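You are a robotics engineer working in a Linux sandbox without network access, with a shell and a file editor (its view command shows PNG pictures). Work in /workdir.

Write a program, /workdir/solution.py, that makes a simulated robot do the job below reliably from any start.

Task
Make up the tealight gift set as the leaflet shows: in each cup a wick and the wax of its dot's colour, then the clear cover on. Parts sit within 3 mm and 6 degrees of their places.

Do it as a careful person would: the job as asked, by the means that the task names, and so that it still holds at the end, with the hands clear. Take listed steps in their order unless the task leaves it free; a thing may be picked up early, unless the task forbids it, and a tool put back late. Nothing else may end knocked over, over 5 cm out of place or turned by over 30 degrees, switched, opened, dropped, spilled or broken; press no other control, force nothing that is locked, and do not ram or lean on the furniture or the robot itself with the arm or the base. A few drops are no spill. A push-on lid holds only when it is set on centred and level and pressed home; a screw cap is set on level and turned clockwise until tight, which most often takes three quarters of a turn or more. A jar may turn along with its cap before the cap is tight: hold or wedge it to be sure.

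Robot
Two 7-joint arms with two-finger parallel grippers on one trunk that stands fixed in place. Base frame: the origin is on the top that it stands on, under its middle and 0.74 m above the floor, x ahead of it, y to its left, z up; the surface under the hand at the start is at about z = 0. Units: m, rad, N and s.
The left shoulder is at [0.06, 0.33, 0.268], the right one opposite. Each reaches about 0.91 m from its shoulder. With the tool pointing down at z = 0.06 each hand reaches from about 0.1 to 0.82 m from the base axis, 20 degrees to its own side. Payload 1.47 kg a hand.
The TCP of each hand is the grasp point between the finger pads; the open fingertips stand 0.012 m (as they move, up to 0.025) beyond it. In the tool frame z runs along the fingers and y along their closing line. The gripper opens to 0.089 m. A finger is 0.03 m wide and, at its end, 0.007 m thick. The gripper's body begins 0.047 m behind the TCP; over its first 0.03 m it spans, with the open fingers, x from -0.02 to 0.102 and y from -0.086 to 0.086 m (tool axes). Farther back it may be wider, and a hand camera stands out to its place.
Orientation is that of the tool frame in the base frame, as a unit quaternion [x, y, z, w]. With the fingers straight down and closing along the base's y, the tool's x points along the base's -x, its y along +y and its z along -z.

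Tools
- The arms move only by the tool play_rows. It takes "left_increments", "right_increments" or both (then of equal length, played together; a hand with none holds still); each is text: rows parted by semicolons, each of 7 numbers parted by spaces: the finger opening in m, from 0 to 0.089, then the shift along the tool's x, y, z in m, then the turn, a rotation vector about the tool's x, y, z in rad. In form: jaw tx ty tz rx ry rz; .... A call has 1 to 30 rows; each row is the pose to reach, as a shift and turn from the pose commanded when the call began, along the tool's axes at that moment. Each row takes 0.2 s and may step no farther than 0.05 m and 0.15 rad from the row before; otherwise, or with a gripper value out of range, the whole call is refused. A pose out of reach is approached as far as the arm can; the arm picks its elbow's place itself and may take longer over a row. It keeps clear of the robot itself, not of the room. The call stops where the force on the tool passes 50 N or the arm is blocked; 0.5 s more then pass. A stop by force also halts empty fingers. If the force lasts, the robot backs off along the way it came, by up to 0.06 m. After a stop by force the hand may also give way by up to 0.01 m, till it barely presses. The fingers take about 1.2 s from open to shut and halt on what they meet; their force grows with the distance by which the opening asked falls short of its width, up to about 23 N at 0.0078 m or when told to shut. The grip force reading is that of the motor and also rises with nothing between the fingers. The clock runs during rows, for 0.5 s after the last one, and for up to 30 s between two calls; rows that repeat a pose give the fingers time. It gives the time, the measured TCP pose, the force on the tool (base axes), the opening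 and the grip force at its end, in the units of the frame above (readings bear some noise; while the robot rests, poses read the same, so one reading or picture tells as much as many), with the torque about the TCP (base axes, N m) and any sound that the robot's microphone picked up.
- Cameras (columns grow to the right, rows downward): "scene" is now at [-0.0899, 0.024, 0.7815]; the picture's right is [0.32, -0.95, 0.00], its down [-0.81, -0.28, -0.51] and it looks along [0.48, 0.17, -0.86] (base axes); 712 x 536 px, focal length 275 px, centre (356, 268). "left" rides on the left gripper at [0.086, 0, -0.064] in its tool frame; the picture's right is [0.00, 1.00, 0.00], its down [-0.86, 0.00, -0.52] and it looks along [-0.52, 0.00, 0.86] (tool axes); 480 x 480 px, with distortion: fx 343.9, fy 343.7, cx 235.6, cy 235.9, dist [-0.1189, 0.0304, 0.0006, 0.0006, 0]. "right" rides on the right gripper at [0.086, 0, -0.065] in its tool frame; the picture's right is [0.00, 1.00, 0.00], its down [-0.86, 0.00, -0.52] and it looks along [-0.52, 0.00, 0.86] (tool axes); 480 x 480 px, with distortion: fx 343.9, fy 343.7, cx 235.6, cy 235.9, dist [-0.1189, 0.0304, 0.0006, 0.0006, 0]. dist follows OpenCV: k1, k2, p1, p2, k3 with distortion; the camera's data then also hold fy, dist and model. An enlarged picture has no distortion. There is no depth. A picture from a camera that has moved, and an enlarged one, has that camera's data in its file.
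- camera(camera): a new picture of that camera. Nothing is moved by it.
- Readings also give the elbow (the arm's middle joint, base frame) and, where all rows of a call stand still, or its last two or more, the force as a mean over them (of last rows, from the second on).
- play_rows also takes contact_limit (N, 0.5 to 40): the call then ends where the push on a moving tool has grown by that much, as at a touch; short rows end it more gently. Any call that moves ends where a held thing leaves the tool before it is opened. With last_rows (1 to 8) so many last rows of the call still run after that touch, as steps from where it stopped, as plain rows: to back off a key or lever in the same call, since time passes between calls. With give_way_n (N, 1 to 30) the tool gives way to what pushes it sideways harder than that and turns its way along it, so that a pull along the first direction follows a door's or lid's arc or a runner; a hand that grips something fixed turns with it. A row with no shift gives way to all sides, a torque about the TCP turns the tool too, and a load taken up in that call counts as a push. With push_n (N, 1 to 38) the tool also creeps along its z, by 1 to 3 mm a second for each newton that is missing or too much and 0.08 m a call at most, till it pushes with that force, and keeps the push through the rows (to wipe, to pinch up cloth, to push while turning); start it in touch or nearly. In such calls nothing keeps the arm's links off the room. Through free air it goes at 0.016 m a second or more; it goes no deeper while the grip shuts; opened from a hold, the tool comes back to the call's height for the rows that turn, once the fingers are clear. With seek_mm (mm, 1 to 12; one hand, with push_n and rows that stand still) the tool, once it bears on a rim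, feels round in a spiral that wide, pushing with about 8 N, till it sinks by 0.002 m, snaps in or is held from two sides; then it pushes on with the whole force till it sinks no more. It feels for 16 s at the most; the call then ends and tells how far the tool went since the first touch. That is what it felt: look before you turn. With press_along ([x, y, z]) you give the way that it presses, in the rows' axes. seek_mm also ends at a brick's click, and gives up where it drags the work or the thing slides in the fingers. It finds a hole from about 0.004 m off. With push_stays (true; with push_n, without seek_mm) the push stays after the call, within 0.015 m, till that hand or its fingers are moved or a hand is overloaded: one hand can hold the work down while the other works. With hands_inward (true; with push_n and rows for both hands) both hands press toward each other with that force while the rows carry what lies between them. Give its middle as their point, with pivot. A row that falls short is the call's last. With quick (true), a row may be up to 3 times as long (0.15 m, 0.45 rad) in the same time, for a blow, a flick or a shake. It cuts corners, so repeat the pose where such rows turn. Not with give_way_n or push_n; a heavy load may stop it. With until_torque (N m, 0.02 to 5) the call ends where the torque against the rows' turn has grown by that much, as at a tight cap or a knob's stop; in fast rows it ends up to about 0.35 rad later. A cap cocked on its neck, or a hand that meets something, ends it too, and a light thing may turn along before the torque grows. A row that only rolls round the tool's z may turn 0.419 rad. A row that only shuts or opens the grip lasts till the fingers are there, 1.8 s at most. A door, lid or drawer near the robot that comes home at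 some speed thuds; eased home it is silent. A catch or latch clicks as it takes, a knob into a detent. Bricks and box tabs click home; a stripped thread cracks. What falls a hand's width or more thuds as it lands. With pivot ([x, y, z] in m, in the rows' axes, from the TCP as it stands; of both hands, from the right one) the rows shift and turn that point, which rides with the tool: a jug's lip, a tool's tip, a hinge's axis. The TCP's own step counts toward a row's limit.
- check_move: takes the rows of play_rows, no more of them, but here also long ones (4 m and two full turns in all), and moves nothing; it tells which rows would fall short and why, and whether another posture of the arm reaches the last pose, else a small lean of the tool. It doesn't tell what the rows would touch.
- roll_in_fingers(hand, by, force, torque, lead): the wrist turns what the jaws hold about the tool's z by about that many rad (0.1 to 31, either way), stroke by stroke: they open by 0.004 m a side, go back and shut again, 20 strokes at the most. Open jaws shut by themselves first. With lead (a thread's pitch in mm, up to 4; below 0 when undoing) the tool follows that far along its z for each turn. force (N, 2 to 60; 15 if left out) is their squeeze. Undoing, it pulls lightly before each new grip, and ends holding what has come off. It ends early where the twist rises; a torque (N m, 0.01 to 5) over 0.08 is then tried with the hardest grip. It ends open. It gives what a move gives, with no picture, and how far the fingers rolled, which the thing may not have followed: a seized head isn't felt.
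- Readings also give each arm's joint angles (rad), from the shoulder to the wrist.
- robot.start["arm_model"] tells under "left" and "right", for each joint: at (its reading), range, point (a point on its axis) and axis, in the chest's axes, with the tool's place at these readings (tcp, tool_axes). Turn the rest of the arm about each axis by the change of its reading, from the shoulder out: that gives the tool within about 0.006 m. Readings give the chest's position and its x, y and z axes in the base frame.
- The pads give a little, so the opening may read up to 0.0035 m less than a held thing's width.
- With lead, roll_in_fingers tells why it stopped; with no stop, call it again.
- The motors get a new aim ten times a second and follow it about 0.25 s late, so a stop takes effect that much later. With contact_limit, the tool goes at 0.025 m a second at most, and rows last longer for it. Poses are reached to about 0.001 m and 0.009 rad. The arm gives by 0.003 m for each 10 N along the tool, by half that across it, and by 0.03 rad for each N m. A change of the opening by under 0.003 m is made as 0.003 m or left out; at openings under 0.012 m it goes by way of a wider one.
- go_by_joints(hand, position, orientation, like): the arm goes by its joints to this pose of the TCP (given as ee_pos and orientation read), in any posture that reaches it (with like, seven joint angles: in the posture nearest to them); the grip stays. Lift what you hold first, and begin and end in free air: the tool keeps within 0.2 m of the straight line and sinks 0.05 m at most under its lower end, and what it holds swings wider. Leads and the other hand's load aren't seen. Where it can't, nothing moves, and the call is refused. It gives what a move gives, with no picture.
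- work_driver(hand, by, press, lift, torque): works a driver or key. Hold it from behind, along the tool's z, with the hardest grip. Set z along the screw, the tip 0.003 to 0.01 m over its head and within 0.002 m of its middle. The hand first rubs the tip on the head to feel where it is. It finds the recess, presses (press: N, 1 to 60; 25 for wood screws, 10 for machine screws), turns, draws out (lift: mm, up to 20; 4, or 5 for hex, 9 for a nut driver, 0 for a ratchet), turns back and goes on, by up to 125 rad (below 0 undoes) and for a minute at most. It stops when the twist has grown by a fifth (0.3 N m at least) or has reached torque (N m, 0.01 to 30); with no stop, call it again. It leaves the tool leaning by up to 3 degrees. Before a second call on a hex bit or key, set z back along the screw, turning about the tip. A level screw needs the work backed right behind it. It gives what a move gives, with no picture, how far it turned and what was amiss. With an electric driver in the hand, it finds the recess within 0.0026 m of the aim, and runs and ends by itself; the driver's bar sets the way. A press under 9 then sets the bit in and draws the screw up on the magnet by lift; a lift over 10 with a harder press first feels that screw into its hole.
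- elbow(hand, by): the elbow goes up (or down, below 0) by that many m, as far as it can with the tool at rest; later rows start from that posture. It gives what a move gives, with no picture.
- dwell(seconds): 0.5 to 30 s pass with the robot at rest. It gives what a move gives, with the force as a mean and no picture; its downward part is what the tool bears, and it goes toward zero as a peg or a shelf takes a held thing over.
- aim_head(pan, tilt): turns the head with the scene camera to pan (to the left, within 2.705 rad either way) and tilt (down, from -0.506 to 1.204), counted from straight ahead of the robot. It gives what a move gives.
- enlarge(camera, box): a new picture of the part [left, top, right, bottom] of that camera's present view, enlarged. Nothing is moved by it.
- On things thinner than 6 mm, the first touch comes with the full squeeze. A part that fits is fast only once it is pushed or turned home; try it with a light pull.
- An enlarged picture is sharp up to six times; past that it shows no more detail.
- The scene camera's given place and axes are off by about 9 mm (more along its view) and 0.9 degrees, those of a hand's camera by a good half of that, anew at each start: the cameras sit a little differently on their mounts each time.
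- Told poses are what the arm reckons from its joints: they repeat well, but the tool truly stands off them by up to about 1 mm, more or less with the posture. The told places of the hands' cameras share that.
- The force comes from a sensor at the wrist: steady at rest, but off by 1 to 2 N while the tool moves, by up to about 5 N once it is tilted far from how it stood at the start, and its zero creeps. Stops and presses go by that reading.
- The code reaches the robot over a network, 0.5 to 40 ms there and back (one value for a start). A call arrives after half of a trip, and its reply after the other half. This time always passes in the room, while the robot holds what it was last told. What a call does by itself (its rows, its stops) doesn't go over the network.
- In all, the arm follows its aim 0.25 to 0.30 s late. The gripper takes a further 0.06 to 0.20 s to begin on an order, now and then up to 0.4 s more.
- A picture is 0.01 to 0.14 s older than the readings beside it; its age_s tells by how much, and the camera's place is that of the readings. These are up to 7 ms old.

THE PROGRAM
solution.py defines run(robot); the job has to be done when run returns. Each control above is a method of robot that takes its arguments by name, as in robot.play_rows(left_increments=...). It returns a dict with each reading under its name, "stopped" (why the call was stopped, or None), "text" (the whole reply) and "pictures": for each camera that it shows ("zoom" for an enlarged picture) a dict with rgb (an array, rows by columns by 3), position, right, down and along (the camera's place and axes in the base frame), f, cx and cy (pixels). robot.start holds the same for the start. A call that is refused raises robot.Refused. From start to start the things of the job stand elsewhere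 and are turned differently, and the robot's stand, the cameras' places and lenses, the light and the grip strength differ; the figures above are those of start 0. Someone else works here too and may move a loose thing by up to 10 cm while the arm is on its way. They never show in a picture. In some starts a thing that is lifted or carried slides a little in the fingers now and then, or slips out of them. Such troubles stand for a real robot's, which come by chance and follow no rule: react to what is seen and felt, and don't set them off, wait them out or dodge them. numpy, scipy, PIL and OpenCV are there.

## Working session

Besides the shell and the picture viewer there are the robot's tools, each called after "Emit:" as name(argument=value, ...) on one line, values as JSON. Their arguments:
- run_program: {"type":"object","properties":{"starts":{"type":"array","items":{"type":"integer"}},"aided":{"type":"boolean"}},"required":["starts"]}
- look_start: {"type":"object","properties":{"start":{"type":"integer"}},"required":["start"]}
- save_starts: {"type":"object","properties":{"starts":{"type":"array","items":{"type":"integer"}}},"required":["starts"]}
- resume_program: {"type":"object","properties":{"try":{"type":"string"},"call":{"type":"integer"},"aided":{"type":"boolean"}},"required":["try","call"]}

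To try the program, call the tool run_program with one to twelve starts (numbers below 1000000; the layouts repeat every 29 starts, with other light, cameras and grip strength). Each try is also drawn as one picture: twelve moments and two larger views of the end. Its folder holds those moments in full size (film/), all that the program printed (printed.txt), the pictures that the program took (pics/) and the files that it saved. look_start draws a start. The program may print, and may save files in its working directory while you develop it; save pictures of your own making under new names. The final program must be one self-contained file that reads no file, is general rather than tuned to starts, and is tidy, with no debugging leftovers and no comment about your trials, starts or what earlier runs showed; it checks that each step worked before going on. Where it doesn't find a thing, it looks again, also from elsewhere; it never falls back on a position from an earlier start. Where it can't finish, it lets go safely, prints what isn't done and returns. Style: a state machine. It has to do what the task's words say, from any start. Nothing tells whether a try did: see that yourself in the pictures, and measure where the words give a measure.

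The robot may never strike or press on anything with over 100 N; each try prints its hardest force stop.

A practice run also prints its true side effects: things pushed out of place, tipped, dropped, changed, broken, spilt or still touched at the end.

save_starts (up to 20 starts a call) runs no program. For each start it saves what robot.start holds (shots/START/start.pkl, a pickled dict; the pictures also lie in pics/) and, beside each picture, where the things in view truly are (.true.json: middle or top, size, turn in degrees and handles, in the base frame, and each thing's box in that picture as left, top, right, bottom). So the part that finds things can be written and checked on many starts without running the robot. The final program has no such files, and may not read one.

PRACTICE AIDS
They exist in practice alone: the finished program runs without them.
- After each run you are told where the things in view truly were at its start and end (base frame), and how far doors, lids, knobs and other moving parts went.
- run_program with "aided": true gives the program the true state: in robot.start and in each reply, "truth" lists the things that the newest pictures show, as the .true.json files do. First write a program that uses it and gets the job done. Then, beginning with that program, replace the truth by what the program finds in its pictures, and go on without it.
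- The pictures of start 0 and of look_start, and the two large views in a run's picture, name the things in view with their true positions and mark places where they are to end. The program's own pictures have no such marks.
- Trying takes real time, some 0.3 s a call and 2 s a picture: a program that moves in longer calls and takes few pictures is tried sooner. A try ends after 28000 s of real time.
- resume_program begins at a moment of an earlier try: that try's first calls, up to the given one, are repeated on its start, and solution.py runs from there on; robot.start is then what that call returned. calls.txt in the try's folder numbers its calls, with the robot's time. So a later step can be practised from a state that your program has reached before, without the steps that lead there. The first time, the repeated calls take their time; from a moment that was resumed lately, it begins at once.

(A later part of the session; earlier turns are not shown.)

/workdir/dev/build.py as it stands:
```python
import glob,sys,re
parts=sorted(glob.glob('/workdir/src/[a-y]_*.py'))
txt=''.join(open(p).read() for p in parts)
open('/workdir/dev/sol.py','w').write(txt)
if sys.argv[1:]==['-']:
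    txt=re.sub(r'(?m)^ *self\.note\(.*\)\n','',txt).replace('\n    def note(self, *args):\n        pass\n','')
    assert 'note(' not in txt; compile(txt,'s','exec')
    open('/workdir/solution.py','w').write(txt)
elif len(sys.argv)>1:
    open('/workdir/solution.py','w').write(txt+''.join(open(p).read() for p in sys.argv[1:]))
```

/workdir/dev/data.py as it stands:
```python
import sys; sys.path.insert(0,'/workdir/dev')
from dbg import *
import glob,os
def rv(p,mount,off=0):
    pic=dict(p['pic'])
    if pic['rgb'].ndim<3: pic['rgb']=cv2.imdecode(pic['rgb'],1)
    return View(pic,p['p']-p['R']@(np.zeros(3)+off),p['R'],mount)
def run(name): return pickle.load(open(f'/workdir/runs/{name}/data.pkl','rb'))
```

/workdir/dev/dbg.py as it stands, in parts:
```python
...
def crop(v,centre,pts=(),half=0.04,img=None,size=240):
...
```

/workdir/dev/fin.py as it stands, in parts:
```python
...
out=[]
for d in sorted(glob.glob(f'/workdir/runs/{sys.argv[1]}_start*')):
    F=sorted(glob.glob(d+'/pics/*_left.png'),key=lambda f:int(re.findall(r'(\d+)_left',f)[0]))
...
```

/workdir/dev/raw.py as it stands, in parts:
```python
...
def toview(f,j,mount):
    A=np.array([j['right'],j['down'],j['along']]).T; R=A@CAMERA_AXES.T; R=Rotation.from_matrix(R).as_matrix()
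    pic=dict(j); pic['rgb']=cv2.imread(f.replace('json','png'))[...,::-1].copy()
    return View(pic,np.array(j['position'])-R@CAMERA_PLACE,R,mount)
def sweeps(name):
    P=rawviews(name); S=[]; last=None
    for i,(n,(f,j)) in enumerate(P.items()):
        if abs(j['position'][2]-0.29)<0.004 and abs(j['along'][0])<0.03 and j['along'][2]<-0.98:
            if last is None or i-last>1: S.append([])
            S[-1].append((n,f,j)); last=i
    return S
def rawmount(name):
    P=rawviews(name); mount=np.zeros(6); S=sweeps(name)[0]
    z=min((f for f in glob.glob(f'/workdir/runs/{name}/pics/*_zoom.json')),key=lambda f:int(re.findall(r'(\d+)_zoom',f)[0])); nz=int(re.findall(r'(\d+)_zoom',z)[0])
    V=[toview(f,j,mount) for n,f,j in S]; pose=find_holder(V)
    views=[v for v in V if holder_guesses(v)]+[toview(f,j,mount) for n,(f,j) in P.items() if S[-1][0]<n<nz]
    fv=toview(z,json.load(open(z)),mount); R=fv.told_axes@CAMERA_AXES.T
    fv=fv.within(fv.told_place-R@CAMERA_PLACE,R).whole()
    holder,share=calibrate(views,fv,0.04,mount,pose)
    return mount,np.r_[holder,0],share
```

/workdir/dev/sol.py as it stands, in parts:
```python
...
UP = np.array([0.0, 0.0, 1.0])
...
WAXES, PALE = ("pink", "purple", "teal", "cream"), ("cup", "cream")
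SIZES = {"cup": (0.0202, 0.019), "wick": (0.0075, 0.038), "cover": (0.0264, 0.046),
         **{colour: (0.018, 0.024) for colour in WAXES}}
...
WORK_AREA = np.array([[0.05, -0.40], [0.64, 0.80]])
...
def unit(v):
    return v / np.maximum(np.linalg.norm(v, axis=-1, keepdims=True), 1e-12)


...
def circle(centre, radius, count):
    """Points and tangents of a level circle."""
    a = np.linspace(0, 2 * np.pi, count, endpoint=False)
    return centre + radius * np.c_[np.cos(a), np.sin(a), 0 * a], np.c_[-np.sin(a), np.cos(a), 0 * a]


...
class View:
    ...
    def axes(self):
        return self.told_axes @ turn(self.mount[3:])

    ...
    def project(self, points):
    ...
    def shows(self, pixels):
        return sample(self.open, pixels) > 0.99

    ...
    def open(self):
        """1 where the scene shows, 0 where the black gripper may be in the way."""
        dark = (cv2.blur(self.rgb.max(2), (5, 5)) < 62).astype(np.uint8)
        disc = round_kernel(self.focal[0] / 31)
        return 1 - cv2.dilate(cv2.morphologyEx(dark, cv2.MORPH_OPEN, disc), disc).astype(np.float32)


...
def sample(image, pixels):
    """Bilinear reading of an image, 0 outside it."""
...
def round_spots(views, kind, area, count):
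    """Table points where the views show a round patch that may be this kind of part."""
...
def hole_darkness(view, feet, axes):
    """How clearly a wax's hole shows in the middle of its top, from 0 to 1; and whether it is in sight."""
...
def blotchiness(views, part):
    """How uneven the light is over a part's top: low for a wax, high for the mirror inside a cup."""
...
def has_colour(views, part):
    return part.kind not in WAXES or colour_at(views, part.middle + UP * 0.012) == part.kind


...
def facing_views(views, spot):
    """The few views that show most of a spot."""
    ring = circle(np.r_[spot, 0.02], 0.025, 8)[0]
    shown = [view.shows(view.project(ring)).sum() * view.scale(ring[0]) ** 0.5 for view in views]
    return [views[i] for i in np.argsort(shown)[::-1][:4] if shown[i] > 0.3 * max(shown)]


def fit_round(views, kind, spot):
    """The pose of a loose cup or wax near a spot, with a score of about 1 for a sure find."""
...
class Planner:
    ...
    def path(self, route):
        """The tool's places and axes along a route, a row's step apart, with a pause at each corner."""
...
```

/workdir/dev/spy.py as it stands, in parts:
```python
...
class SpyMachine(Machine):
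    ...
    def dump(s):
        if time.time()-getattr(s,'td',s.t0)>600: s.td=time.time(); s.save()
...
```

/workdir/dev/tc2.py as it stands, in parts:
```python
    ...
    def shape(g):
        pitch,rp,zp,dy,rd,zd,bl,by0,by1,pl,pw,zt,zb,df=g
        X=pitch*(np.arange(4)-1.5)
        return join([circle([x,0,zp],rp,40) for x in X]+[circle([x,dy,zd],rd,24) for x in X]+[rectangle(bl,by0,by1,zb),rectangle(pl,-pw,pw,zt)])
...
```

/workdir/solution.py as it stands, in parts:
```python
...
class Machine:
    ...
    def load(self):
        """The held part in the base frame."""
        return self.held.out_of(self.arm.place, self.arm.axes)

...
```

View /workdir/dev/m.png

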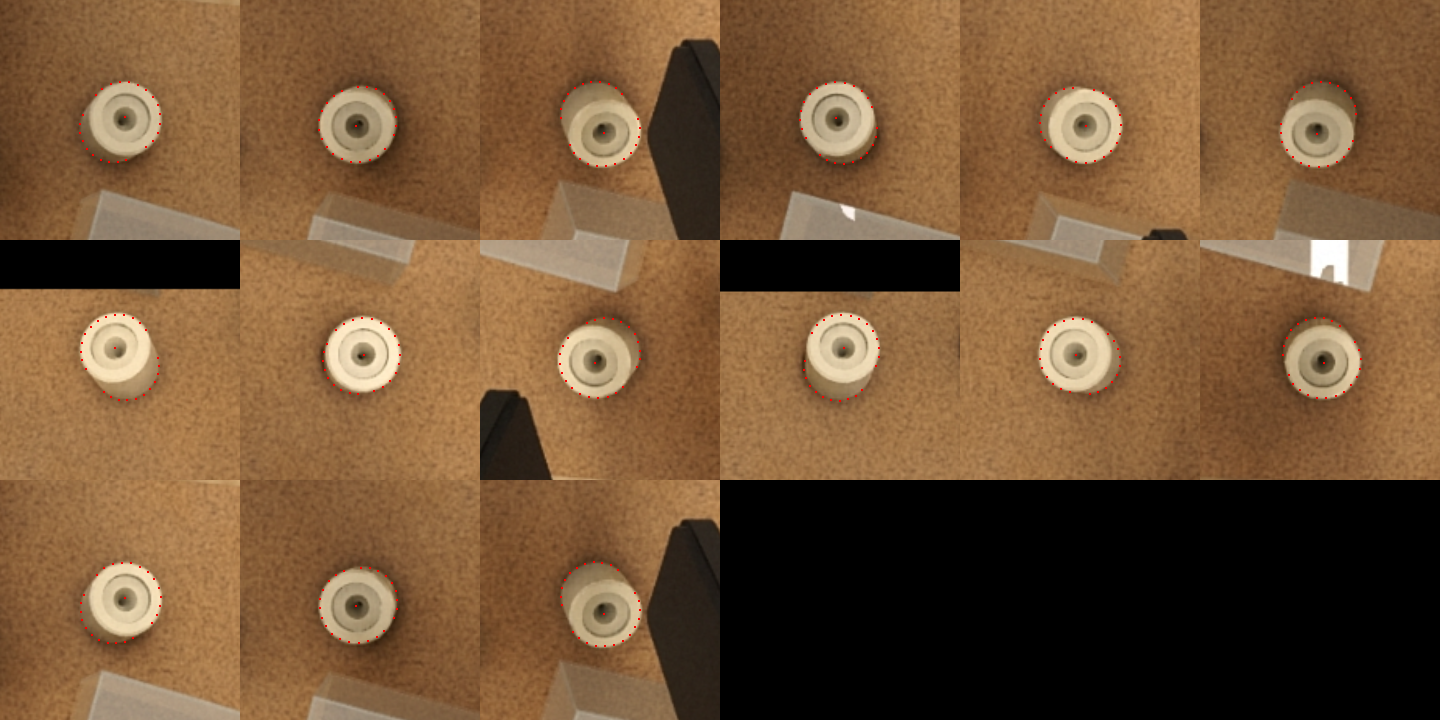

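```bash
cd /workdir; nproc; sed -n 112,170p solution.py; sed -n 724,862p solution.py; sed -n 1473,1657p solution.py; cat dev/mkres2.py; grep -n "def identified" -A10 src/*.py | head -3
```

```text
2
class Part:
    """A part's pose: the middle of its underside, and axes with z its up and x the way the cover's label reads."""
    kind: str
    foot: np.ndarray
    axes: np.ndarray = field(default_factory=lambda: np.eye(3))
    score: float = 0.0

    @property
    def up(self):
        return self.axes[:, 2]

    @property
    def tilt(self):
        return np.arccos(np.clip(self.up[2], -1, 1))

    @property
    def top(self):
        return self.foot + self.up * SIZES[self.kind][1]

    @property
    def middle(self):
        return (self.foot + self.top) / 2

    @property
    def lowest(self):
        return self.foot[2] - foot_height(self.kind, self.axes)

    def shifted(self, by):
        return replace(self, foot=self.foot + by)

    def flipped(self):
        return replace(self, foot=self.top, axes=self.axes @ rot("x", np.pi))

    def out_of(self, place, axes):
        """The same part, taken from the frame (place, axes) into the frame that this is given in."""
        return replace(self, foot=place + axes @ self.foot, axes=axes @ self.axes)

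    def into(self, place, axes):
        return replace(self, foot=(self.foot - place) @ axes, axes=axes.T @ self.axes)


def hull_points(part):
    """Points whose hull holds a part, with a little to spare."""
    radius, height = SIZES[part.kind]
    if part.kind == "cover":
        points = grid(*(np.array([-1, 1]) * (half + 0.002) for half in (COVER_HALF_LENGTH, radius)), [0, height])
    else:
        points = np.vstack([circle(UP * z, radius + 0.002, 12)[0] for z in (-0.002, height)])
    return points @ part.axes.T + part.foot


def foot_height(kind, axes):
    """Height of the foot over the lowest point, for parts with these axes."""
    (radius, height), (along, across, rise) = SIZES[kind], np.moveaxis(axes[..., 2, :], -1, 0)
    lean = np.hypot(along, across)
    sag = COVER_HALF_LENGTH * np.abs(along) + radius * np.abs(across) if kind == "cover" else radius * lean
    return np.maximum(sag, (STEM_RADIUS * lean if kind == "wick" else sag) - height * rise)


def part_curves(kind, feet, axes, eye):
    """Points, tangents and visibility of the edges that parts at these poses show to the eye."""
    radius, height = SIZES[kind]
    facing = (((eye - feet) * axes[:, :, 2]).sum(1) > height * (kind != "wick"))[:, None]

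    def posed(curve, visible=True):
        points, tangents = (v @ axes.transpose(0, 2, 1) for v in curve)
        return points + feet[:, None], tangents, np.broadcast_to(visible, points.shape[:2])

    if kind == "cover":
        label = [segment((x, -radius, height), (x, radius, height), 16) for x in (-LABEL_HALF_LENGTH, LABEL_HALF_LENGTH)]
        squarely, outline = (unit(eye - feet) * axes[:, :, 2]).sum(1, keepdims=True) > 0.55, cover_outline(feet, axes, eye)
        return join_rows([posed(join([rectangle(COVER_HALF_LENGTH, -radius, radius, height), *label]), squarely),
                          (*outline[:2], outline[2] & ~squarely)])
    if kind == "wick":
        def ring(level, ring_radius, count, whole=False):
            points, tangents, _ = posed(circle(UP * level, ring_radius, count))
            return points, tangents, whole | (((eye - points) * (points - points.mean(1, keepdims=True))).sum(2) > 0)

        return join_rows([ring(DISC_HEIGHT, radius, 32, facing), ring(0, radius, 16, ~facing), ring(COLLAR_TOP, COLLAR_RADIUS, 12),
                          ring(DISC_HEIGHT, COLLAR_RADIUS, 12), stem_outline(feet, axes[:, :, 2], eye)])
    high, low = rims(kind, feet, axes, eye, 48)
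    outward = unit(high[0] - high[0].mean(1, keepdims=True))
    if kind == "cup":
        mouth, throat = posed(circle(UP * height, CUP_MOUTH, 48)), posed(circle(UP * (height - CHAMFER), CUP_THROAT, 48))
        bevel_seen = ((eye - high[0]) * (0.65 * axes[:, None, :, 2] - outward)).sum(2, keepdims=True) > 0
        inner = np.where(bevel_seen, throat[0], mouth[0]), mouth[1], mouth[2] & facing
        under = (((eye - feet) * axes[:, :, 2]).sum(1) < 0)[:, None]
        return join_rows([(*high[:2], high[2] | facing), inner, (*low[:2], low[2] | under)])
    side_seen = ((eye - high[0]) * outward).sum(2) > 0
    bevel_seen = ((eye - high[0]) * (outward + axes[:, None, :, 2])).sum(2) > 0
    return join_rows([posed(circle(UP * height, radius - CHAMFER, 48), facing & (side_seen | ~bevel_seen)),
                      posed(circle(UP * height, HOLE_RADIUS, 16), facing), (*high[:2], bevel_seen), low])


def join_rows(curves):
    return tuple(np.concatenate(part, 1) for part in zip(*curves))


def edge_contrast(view, kind, feet, axes, gap):
    """Sum of the change of tone across each pose's edges, at most 1 a point, and the number of points seen."""
    points, tangents, visible = part_curves(kind, feet, axes, view.place)
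    pixels, across = normals(view, points, tangents)
    across *= gap * view.scale(feet[0])
    seen = visible & view.shows(pixels) & (points[..., 2] > view.floor)
    change = np.linalg.norm((sample(view.tones, pixels + across) - sample(view.tones, pixels - across)) * EDGE_GAIN, axis=2)
    return (np.tanh(change / 0.25) * seen).sum(1), seen.sum(1)


def nudged(part, x, pivot):
    """A part shifted by x[:3] and turned by x[3:] about a pivot."""
    twist = turn(x[3:])
    return replace(part, foot=pivot + x[:3] + twist @ (part.foot - pivot), axes=twist @ part.axes)


def refine(views, part, reaches, stiffness):
    """A part's pose fitted to its edges; its score becomes the share of them that was found."""
    def curves(x, view):
        moved = nudged(part, x, part.top)
        return [v[0] for v in part_curves(part.kind, moved.foot[None], moved.axes[None], view.place)]

    x, share = fit_edges(views, curves, np.zeros(6), reaches, stiffness)
    return replace(nudged(part, x, part.top), score=share)


def edge_likeness(views, kind, feet, axes, gap):
    change, seen = np.sum([edge_contrast(view, kind, feet, axes, gap) for view in views], 0)
    return change / (seen + 8)


def refit(views, guess, shift, twist):
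    """A part's pose by its edges alone, within about `shift` and `twist` of a guess; a sure find scores over 0.5."""
    def score(feet, axes, gap):
        strayed = np.linalg.norm(feet - guess.foot, axis=1) / shift + np.linalg.norm(axes[:, :, 2] - guess.up, axis=1) / twist
        return edge_likeness(views, guess.kind, feet, axes, gap) - 0.02 * strayed

    moves = RANDOM.uniform(-1, 1, (2, 2000, 3))
    rounds = [(max(shift * k / 2, 0.0004), shift * k, twist * k) for k in (0.6, 0.35, 0.2, 0.1)]
    found = climb(guess.kind, score, guess.foot + moves[0] * shift, turn(moves[1] * twist) @ guess.axes, rounds)
    fits = [refine(views, part, (0.0007, 0.0004, 0.0003), np.array([30, 30, 100, 2, 2, 2])) for part in (guess, found)]
    best = max(fits, key=lambda part: score(part.foot[None], part.axes[None], 0.0004)[0])
    return replace(best, score=edge_likeness(views, best.kind, best.foot[None], best.axes[None], 0.0004)[0])


def toppled(views, kind, spot):
    """A guess at a round part that lies on its side near a spot."""
    feet, axes = resting(kind, spot, 0.012, 0.003, tilted([np.pi / 2], 24), 0.5)
    best = edge_likeness(views, kind, feet, axes, 0.0015).argmax()
    return Part(kind, feet[best], axes[best])


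def perched(views, kind, holder, taken):
    """A few guesses at a pale round part that rests on the holder or against it, where only its edges show."""
    spots = grid(np.arange(-0.132, 0.133, 0.003), np.arange(-0.063, 0.055, 0.003))
    over = (np.abs(spots[:, 0]) < 0.106) & (np.abs(spots[:, 1]) < 0.031)
    upright, leaning, lying = np.eye(3)[None], tilted([0.3], 8), tilted([np.pi / 2], 12)
    rests = [(~over, 0, np.vstack([upright, tilted([0.5], 8)])), (over, POCKET_FLOOR, np.vstack([leaning, lying])),
             (over, PLATFORM_TOP, np.vstack([upright, leaning])), (over, POCKET_FLOOR + SIZES["cup"][1], upright)]
    guesses = []
    for where, level, attitudes in rests:
        for axes in attitudes:
            reach = axes[:, 2] * SIZES[kind][1] / 2
            middles = placed(holder, np.c_[spots[where], np.full(where.sum(), level + foot_height(kind, axes) + reach[2])])
            feet = middles[~taken(middles)] - reach
            scores = edge_likeness(views, kind, feet, np.tile(axes, (len(feet), 1, 1)), 0.0015)
            guesses.append(Part(kind, feet[scores.argmax()], axes, scores.max()))
    return sorted(guesses, key=lambda part: -part.score)[:6]


def level_shift(view, part, reach):
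    """The level shift that best lays a part on its edges in one view, and how much like it the view then looks."""
    best = np.zeros(3)
    for step, gap in ((reach / 5, 0.001), (reach / 15, 0.0005), (reach / 50, 0.0004)):
        shifts = best + grid(*[np.arange(-5, 6) * step] * 2, [0])
        scores = edge_likeness([view], part.kind, part.foot + shifts, np.tile(part.axes, (len(shifts), 1, 1)), gap)
        best = shifts[(scores - 8 * np.linalg.norm(shifts, axis=1)).argmax()]
    return best, scores.max()


def fit_held(view, expected):
    """The pose of a part between the fingers, in the tool frame: it can only slide and swing in the pads' plane."""
    def scores(feet, axes, gap):
        strayed = np.linalg.norm((feet - expected.foot) * [2, 2, 1], axis=1) + 0.02 * np.linalg.norm(axes[:, :, 2] - expected.up, axis=1)
        return edge_likeness([view], expected.kind, feet, axes, gap) - 0.1 * np.sqrt(strayed / 0.01)

    steps = np.arange(-6, 6.1) * 0.0015
    swing = np.arange(-6, 6.1) * (0.02 if expected.kind == "cover" else 0.07)
    moves = grid(steps, [0], steps + 0.003, [0], swing, [0])
    twists = turn(moves[:, 3:])
    rough = scores(expected.top + moves[:, :3] + twists @ (expected.foot - expected.top), twists @ expected.axes, 0.0008)
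    stiffness = np.array([200, 1000, 100, 20, 5, 20] if expected.kind == "wick" else [30, 30, 30, 20, 1, 1])

    def best_of(starts):
        fits = [refine([view], part, (0.0008, 0.0004, 0.0003), stiffness) for part in starts]
        return max(fits, key=lambda part: scores(part.foot[None], part.axes[None], 0.0003)[0] + part.score / 2)

    part = best_of([expected] + [nudged(expected, moves[i], expected.top) for i in np.argsort(-rough)[:2]])
    ray = unit(part.top - view.place)
    return best_of(replace(part, foot=part.foot + ray * step) for step in (0, -0.003, 0.003))
PINCH_WIDTH = {"cup": 0.0403, "wick": 0.0023, "cover": 0.053, **dict.fromkeys(WAXES, 0.0357)}
# How far a part may drop onto its seat where the fingers can't follow it down.
DROP = {"cup": 0.002, "wick": 0.002, "cover": 0.002, **dict.fromkeys(WAXES, 0.005)}
APPROACH, HOVER_LEVEL = 0.05, 0.08
MOST_LEAN, MOST_SEAT_LEAN, MOST_COST, MOST_SEAT_COST = 1.2, 0.65, 9.0, 5.5
RELAY_COST = 1.5
# The greatest tilt from which a part that is let go stands up, and a tilt from which it comes to lie on its side.
RESTING_TILTS = {"wick": (0.42, 1.73), "cover": (0.55, 1.99)}
# Axes, in the tool frame, of a wick that is held by its disc.
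ACROSS = np.array([[0.0, 1, 0], [0, 0, 1], [1, 0, 0]])


def approach_opening(kind):
    return PINCH_WIDTH[kind] + 0.012


def release_opening(kind):
    return max(PINCH_WIDTH[kind] + 0.005, 0.012)


def endwise(grip):
    """Whether a part, given in the tool frame, lies with its own up along the fingers' closing line."""
    return abs(grip.up[1]) > 0.7


def pinch_width(grip):
    return SIZES["cover"][1] - 0.0005 if grip.kind == "cover" and endwise(grip) else PINCH_WIDTH[grip.kind]


def round_grips(kind):
    """Grips that pinch a round part's axis at some depth under its top, at some inset from the fingertips
    and some offset across the pads, with the part leant in the pads' plane; for a wick also those by its disc.
    """
    depths, insets, offsets, leans = [0.006, 0.003, 0.0095], [0.004], [0, -0.007, 0.007], np.arange(-11, 12) * 0.15
    if kind == "wick":
        depths, insets, offsets = np.arange(0.008, 0.029, 0.004), [0.004, 0.0025], [0, -0.006, 0.006, -0.012, 0.012]
        leans = np.arange(-13, 14) * 0.15
    (radius, height), tip = SIZES[kind], fingertip(PINCH_WIDTH[kind])
    for lean, axes in zip(leans, pointing(0, leans).transpose(0, 2, 1)):
        for depth, inset, offset in product(depths, insets, offsets):
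            foot = [offset, 0, tip - inset] - axes[:, 2] * (height - depth)
            disc = foot + axes[:, 2] * DISC_HEIGHT + np.outer([-radius, 0, radius], axes[:, 0])
            if kind != "wick" or outside(np.abs(disc[:, 0]) - 0.015, disc[:, 2] - tip).min() > 0.002:
                yield Part(kind, foot, axes, 0.6 * abs(lean) + 30 * abs(offset) + 25 * abs(depth - depths[0]) + 300 * (insets[0] - inset))
    for offset, side in product(offsets, (0, np.pi)) if kind == "wick" else ():
        yield Part(kind, np.array([offset, 0, tip + 0.0028]), rot("z", side) @ ACROSS, 1.5 + 30 * abs(offset))


def cover_grips():
    """Grips from above across the middle of the cover, whether it stands, lies on a side or lies on its label."""
    for quarter, lean, spin in product(range(4), np.arange(-1, 4) * 0.15, (0, np.pi)):
        level, depth = pointing(0, lean).T, 0.006 if quarter == 2 else 0.016
        axes = level @ rot("x", quarter * np.pi / 2) @ rot("z", spin)
        middle = UP * (fingertip(PINCH_WIDTH["cover"]) - 0.004) - level[:, 2] * (COVER_HALVES[2 - quarter % 2] - depth)
        yield Part("cover", middle - axes[:, 2] * COVER_HALVES[2], axes, 0.6 * abs(lean))


def grips(part):
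    """Ways to hold a part, as its poses in the tool frame with their cost as score, cheapest first."""
    ways = cover_grips() if part.kind == "cover" else round_grips(part.kind)
    return sorted(map(Part.flipped, ways) if part.kind == "cup" and part.tilt > 2.2 else ways, key=lambda grip: grip.score)


def spun(part):
    """Feet, axes and costs of the poses that will do for a part's; the cover's label should keep its direction."""
    if part.kind == "cover":
        axes, costs = part.axes @ rot("z", np.array([0, np.pi])), np.array([0, 2.0])
    else:
        spins, costs = np.linspace(0, 2 * np.pi, 24, endpoint=False), np.zeros(24)
        axes = rot("z", np.arctan2(part.up[1], part.up[0])) @ rot("y", part.tilt) @ rot("z", spins)
    return np.tile(part.foot, (len(axes), 1)), axes, costs


@dataclass
class Pose:
    """A pose of the tool, a posture that reaches it, and the cost of choosing it."""
    place: np.ndarray
    axes: np.ndarray
    joints: np.ndarray = None
    cost: float = np.inf


class Planner:
    """Chooses grips, viewpoints and routes. Poses that led to a setback are shunned afterwards."""

    def __init__(self, arm, scene):
        self.arm, self.model, self.scene, self.shunned = arm, arm.model, scene, []

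    def forearm_cost(self, joints):
        _, _, elbows, wrists = self.model.forward(joints)
        points = np.linspace(wrists, elbows, 6, axis=1)
        gaps = np.min([solid(points) for solid in self.scene.obstacles + [walls]], 0).min(1) - 0.06
        return np.exp(-np.maximum(gaps, 0) / 0.015) + 500 * np.maximum(-gaps, 0)

    def easiest(self, places, axes, costs, bound=MOST_COST):
        """The cheapest of some poses once the arm's strain is added; its cost is infinite if none will do."""
        best, dislike = Pose(None, None), np.zeros(len(costs))
        for pose in self.shunned:
            dislike += 1.5 * np.exp(-((places - pose.place) ** 2).sum(1) / 0.03 ** 2 - ((axes - pose.axes) ** 2).sum((1, 2)) / 0.3)
        for i in np.argsort(costs + dislike):
            limit = min(bound, best.cost - dislike[i])
            joints, strain = self.model.best(places[i], axes[i]) if costs[i] < limit else (None, np.inf)
            cost = costs[i] + 0.1 * strain
            if cost < limit:
                cost += self.forearm_cost(joints)[0] + 0.06 * abs(joints[6] - self.arm.joints[6])
            if cost < limit:
                best = Pose(places[i], axes[i], joints, cost + dislike[i])
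        return best

    def holding(self, poses, grip, opening, lift=0.0, without=None):
        """Places, axes and costs of the tool poses that hold a part, with this grip, at each of its poses.

        A part that is let go may drop by `lift`; for one that is taken, `without`, the way in has to be clear too.
        """
        (feet, axes, costs), spheres = poses, hand_spheres(opening)
        if without:
            spheres = np.vstack([spheres, spheres - [0, 0, APPROACH, 0]])
        tools = axes @ grip.axes.T
        places = feet - tools @ grip.foot
        lean = np.arccos(np.clip(-tools[:, 2, 2], -1, 1))
        costs = np.where(lean < MOST_LEAN, costs + 0.7 * lean ** 2, np.inf)
        usable = np.isfinite(costs)
        costs[usable] += self.scene.crowding(spheres, places[usable] + UP * lift, tools[usable], 0.004, without)
        return places, tools, costs

    def seating(self, seat, grip, bound=MOST_COST):
        """The tool's pose that sets a held part on its seat, if it can be with the camera looking along the holder."""
        if seat.kind != grip.kind or np.arccos(np.clip(-grip.up[2], -1, 1)) > MOST_SEAT_LEAN:
            return Pose(None, None)
        places, tools, costs = self.holding(spun(seat), grip, release_opening(grip.kind), DROP[grip.kind])
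        facing_off = tools[:, :, 0] @ (placed(self.scene.holder, np.zeros(3)) - seat.foot) * -3
        return self.easiest(places, tools, costs + np.maximum(facing_off, 0), min(bound, MOST_SEAT_COST))

    def hovering(self, pose, seat, grip, spheres):
        """A pose over a seating pose; beside it for the cover, where the camera sees most of the holder past it."""
        lift = UP * (HOVER_LEVEL - seat.foot[2])
        if seat.kind != "cover":
            return self.beside(pose, lift)
        shifts = lift + grid([-0.04, 0, 0.04], [-0.15, -0.12, 0.08, 0.11, 0.14], [0, 0.03]) @ seat.axes.T
        places, axes = pose.place + shifts, np.tile(pose.axes, (len(shifts), 1, 1))
        sights = (placed(self.scene.holder, holder_curves([])[0]) - places[:, None]) @ pose.axes - CAMERA_PLACE
        hidden = distance_to(grip, CAMERA_PLACE + np.multiply.outer(np.linspace(0.1, 0.8, 15), sights)).min(0) < 0.003
        sights = sights @ CAMERA_AXES
        shown = ~hidden & (np.abs(sights[..., :2]).max(2) < 0.68 * sights[..., 2])
        costs = 4 * (1 - shown.mean(1)) + 3 * np.linalg.norm(shifts - lift, axis=1)
        return self.easiest(places, axes, costs + self.scene.crowding(spheres, places, axes, 0.008))

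    def rests(self, part):
        """Feet, axes and costs of a part's poses on free spots: such that it stands up, or lying where it can be righted."""
        kind = part.kind
        spots, (safe, lying) = self.scene.free_spots(), RESTING_TILTS.get(kind, (0.7, np.pi / 2))
        tilts = np.r_[-lying, np.linspace(-safe, safe, 7), lying]
        spot, yaw, tilt = grid(range(len(spots)), np.linspace(0, 2 * np.pi, 12, endpoint=False), tilts).T
        spots, axes = spots[spot.astype(int)], rot("z", yaw) @ rot("x" if kind == "cover" else "y", tilt)
        feet = spots - axes[:, :, 2] * SIZES[kind][1] / 2
        feet[:, 2] = spots[:, 2] + foot_height(kind, axes)
        costs = 0.05 * spot + 2 * np.linalg.norm(spots - part.foot, axis=1) + np.where(np.abs(tilt) > safe, 3.0, 0.6 * (tilt / safe) ** 2)
        if kind == "cover":
            spine = spots + UP * 0.03 + np.multiply.outer(np.linspace(-0.09, 0.09, 7), axes[:, :, 0])
            return feet, axes, costs + 200 * np.maximum(0.06 - self.scene.room(spine).min(0), 0)
        for i in np.flatnonzero(np.abs(tilt) > safe):
            tools = pointing(yaw[i] + np.pi * (tilt[i] < 0), 0.8)[None]
            places = spots[i] + UP * 0.015 - tools[:, :, 2] * 0.03
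            costs[i] += self.easiest(places, tools, self.scene.crowding(hand_spheres(approach_opening(kind)), places, tools, 0.004)).cost
        return feet, axes, costs

    def setting_down(self, rests, grip, bound=MOST_COST):
        """The tool's pose that leaves a held part in one of its resting poses."""
        return self.easiest(*self.holding(rests, grip, release_opening(grip.kind), 0.001), bound)

    def picking(self, part, seat):
        """The tool's pose that takes a part such that it can go on to a seat, if need be by way of a free spot."""
        poses, rests = spun(part), self.rests(part)
        best, bound, direct = Pose(None, None), 2 * MOST_COST, part.tilt < 0.1 and part.kind == seat.kind
        for grip in grips(part):
            left = bound - grip.score
            pose = self.easiest(*self.holding(poses, grip, approach_opening(part.kind), without=part), min(left, MOST_COST))
            if pose.cost < left:
                left = min(left - pose.cost, MOST_COST)
                onward = self.seating(seat, grip, left).cost
                if not np.isfinite(onward) and left > RELAY_COST and not (direct and np.isfinite(best.cost)):
                    onward = RELAY_COST + self.setting_down(rests, grip, left - RELAY_COST).cost + MOST_COST / 2 * direct
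                if grip.score + pose.cost + onward < bound:
                    best, bound = pose, grip.score + pose.cost + onward
        return best
# python3 mkres2.py RUN:CALL ...: resumes with the recorded knowledge; stops when the layer is done
import sys,subprocess,base64,re
from data import *
S={}
for a in sys.argv[1:]:
    name,call=a.split(':'); call=int(call); D=run(name); L=D['data']
    d=[e for e in L if e['call']<=call][-1]
    begun={e['step'][0] for e in L if e['call']<=call and e['state']=='carry'}
    clock=float(re.search(rf'call {call} clock (\d+)',open(f'/workdir/runs/{name}/log.txt').read())[1])
    S[clock]=dict(mount=D['mount'],holder=d['holder'],colours=d['colours'],seated=d['seated'],begun=begun,step=d['step'],start={k:D['start'][k] for k in('arm_model','chest axes','chest position')})
    print(a,clock,d['state'],d['step'],begun,len(d['seated']))
open('/workdir/dev/res.py','w').write(f'''
import base64
CAP=900
STS=pickle.loads(base64.b64decode({base64.b64encode(pickle.dumps(S))!r}))
def run(robot):
    ST=STS[min(STS,key=lambda c:abs(c-robot.start['clock']))]
    for k,v in ST['start'].items(): robot.start[k]=v
    m=SpyMachine(robot); m.mount[:]=ST['mount']; m.scene.holder=ST['holder']; m.colours=ST['colours']; m.begun=ST['begun']; m.step=ST['step']
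    m.scene.seated={{k:Part(*p) for k,p in ST['seated'].items()}}
    m.steps=[*product(LAYERS,np.argsort(columns(placed(m.scene.holder,POCKETS))).tolist()),("cover",None)]
    m.make_room=lambda: m.rise() or m.survey
    ts=m.take_stock
    m.take_stock=lambda: (m.map_obstacles() if m.scene.obstacles==[unexplored] else None) or ts()
    ch=m.choose
    def choose():
        r=ch()
        if m.step is None or m.step[0]!=ST['step'][0] or len(m.scene.seated)>len(ST['seated']) and ST['step'] in m.scene.seated and not any(p.tilt>0.6 and p.kind!='wick' or on_holder(p) for p in m.scene.loose) and m.missing(m.kind(ST['step']))==0: raise KeyboardInterrupt
        odd=[p for p in m.scene.loose if p.kind==m.kind(m.step) and p.tilt>0.6]
        if odd and not m.held and not on_holder(m.part): m.part=odd[0]
        return r
    m.choose=choose
    try: m.run()
    except KeyboardInterrupt: print('CAP')
    finally: m.save()
    print('calls',m.robot.n,'real',round(time.time()-m.t0))
''')
subprocess.run(['python3','/workdir/dev/build.py','/workdir/dev/spy.py','/workdir/dev/res.py'])
src/d_parts.py:132:def identified(views, part):
src/d_parts.py-133-    """A round find after a look at its ends: a wax must show its colour, and a cup no hole; a cup's smoother end is its base."""
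src/d_parts.py-134-    if part.kind != "cup":
```

```bash
cd /workdir/dev; cat > t366.py <<'E'
from raw import *
import time,multiprocessing as mp
cv2.setNumThreads(1)
def prof(views,part):
    R=np.arange(0.005,0.0161,0.001)
    rings=np.array([circle(UP*SIZES[part.kind][1],r,24)[0] for r in R]); out=[]
    for view in views:
        px=view.project(rings@part.axes.T+part.foot)
        if view.shows(px).all() and unit(view.place-part.top)@part.up>0.4: out.append(sample(view.light,px))
    return out
def one(a):
    name,k=a
    try:
        S=sweeps(name); mount,holder,share=rawmount(name); V=[toview(f,j,mount) for n,f,j in S[k]]; res=[]
        for kind in WAXES:
            for s in round_spots(V,kind,WORK_AREA,1 if kind!='cream' else 7):
                p=fit_round(V,kind,s)
                if p.score>0.3 and has_colour(V,p):
                    d,seen=np.sum([hole_darkness(v,p.foot[None],p.axes[None]) for v in V],0)[:,0]
                    res.append((name,k,p,blotchiness(V,p),d/max(seen,1),prof(V,p),crop(facing_views(V,s)[0],p.middle,[],0.03,size=100)))
        return res
    except Exception as e:
        print(name,e); return []
if __name__=='__main__':
    t=time.time()
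    jobs=[('039_start365',k) for k in (2,4,5)]+[(os.path.basename(d),0) for d in sorted(glob.glob('/workdir/runs/03[89]_start*'))]
    with mp.Pool(os.cpu_count()) as P: R=sum(P.map(one,jobs,1),[])
    pickle.dump(R,open('r366.pkl','wb')); print(len(R),time.time()-t)
E
OMP_NUM_THREADS=1 OPENBLAS_NUM_THREADS=1 nohup python3 t366.py > t366.txt 2>&1 &
sleep 1; echo started
```

```text
started
```

```bash
cd /workdir/dev; cat > seatw.py <<'E'
from raw import *
rows=[]
for d in sorted(glob.glob(f'/workdir/runs/{sys.argv[1]}_start*')):
    Z=sorted(glob.glob(d+'/pics/*_zoom.json'),key=lambda f:int(re.findall(r'(\d+)_zoom',f)[0]))
    num=lambda f:int(re.findall(r'(\d+)_zoom',f)[0])
    # pairs of enlargements a few calls apart whose rays meet at about a seated wax's height
    got=[]
    for a,b in zip(Z,Z[1:]):
        if num(b)-num(a)>8: continue
        rays=[]
        for f in (a,b):
            j=json.load(open(f)); h,w=cv2.imread(f.replace('json','png')).shape[:2]
            r=np.array(j['along'])+np.array(j['right'])*(w/2-j['cx'])/j['f']+np.array(j['down'])*(h/2-j['cy'])/j['f']
            rays.append((np.array(j['position']),unit(r)))
        A=sum(np.eye(3)-np.outer(r,r) for _,r in rays); c=np.linalg.solve(A,sum((np.eye(3)-np.outer(r,r))@p for p,r in rays))
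        got.append((c,a))
    keep=[]
    for c,a in got[::-1]:
        if 0.022<c[2]<0.04 and all(np.linalg.norm(c-k[0])>0.02 for k in keep) and len(keep)<4: keep.append((c,a))
    ims=[cv2.resize(cv2.imread(a.replace('json','png')),(150,150),interpolation=cv2.INTER_AREA) for c,a in keep]
    while len(ims)<4: ims.append(np.zeros((150,150,3),np.uint8))
    r=np.hstack(ims); cv2.putText(r,d[-3:],(3,16),0,0.6,(255,255,255),2); rows.append(r)
while len(rows)%3: rows.append(0*rows[0])
cv2.imwrite('m1.png',np.vstack([np.hstack(rows[i:i+3]) for i in range(0,len(rows),3)]))
E
timeout 120 python3 seatw.py '03[89]'; cat t366.txt; sed -n 14,38p ../solution.py
```

```text
from scipy import ndimage
from scipy.optimize import least_squares
from scipy.spatial.transform import Rotation

UP = np.array([0.0, 0.0, 1.0])

# Holder, in its own frame: x along the row of pockets, the dots on the -y side.
POCKET_X = 0.051 * (np.arange(4) - 1.5)
POCKET_RADIUS, POCKET_EDGE, POCKET_FLOOR = 0.0211, 0.0223, 0.016
DOT_Y, DOT_RADIUS, DOT_TOP = -0.0344, 0.0065, 0.016
BASE_OUTLINE, LEDGE_TOP = (0.110, -0.0418, 0.0319), 0.015
PLATFORM_OUTLINE, PLATFORM_TOP = (0.102, -0.024, 0.024), 0.0236

# Parts: half width and height. A wax goes by the name of its colour.
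WAXES, PALE = ("pink", "purple", "teal", "cream"), ("cup", "cream")
SIZES = {"cup": (0.0202, 0.019), "wick": (0.0075, 0.038), "cover": (0.0264, 0.046),
         **{colour: (0.018, 0.024) for colour in WAXES}}
CUP_MOUTH, CUP_THROAT, CUP_FLOOR, CHAMFER = 0.0193, 0.0186, 0.003, 0.001
STEM_RADIUS, DISC_HEIGHT, COLLAR_RADIUS, COLLAR_TOP, HOLE_RADIUS = 0.0012, 0.0011, 0.00175, 0.005, 0.002
COVER_HALF_LENGTH, LABEL_HALF_LENGTH = 0.1045, 0.025
BOARD_TOP = 0.009

WORK_AREA = np.array([[0.05, -0.40], [0.64, 0.80]])
```

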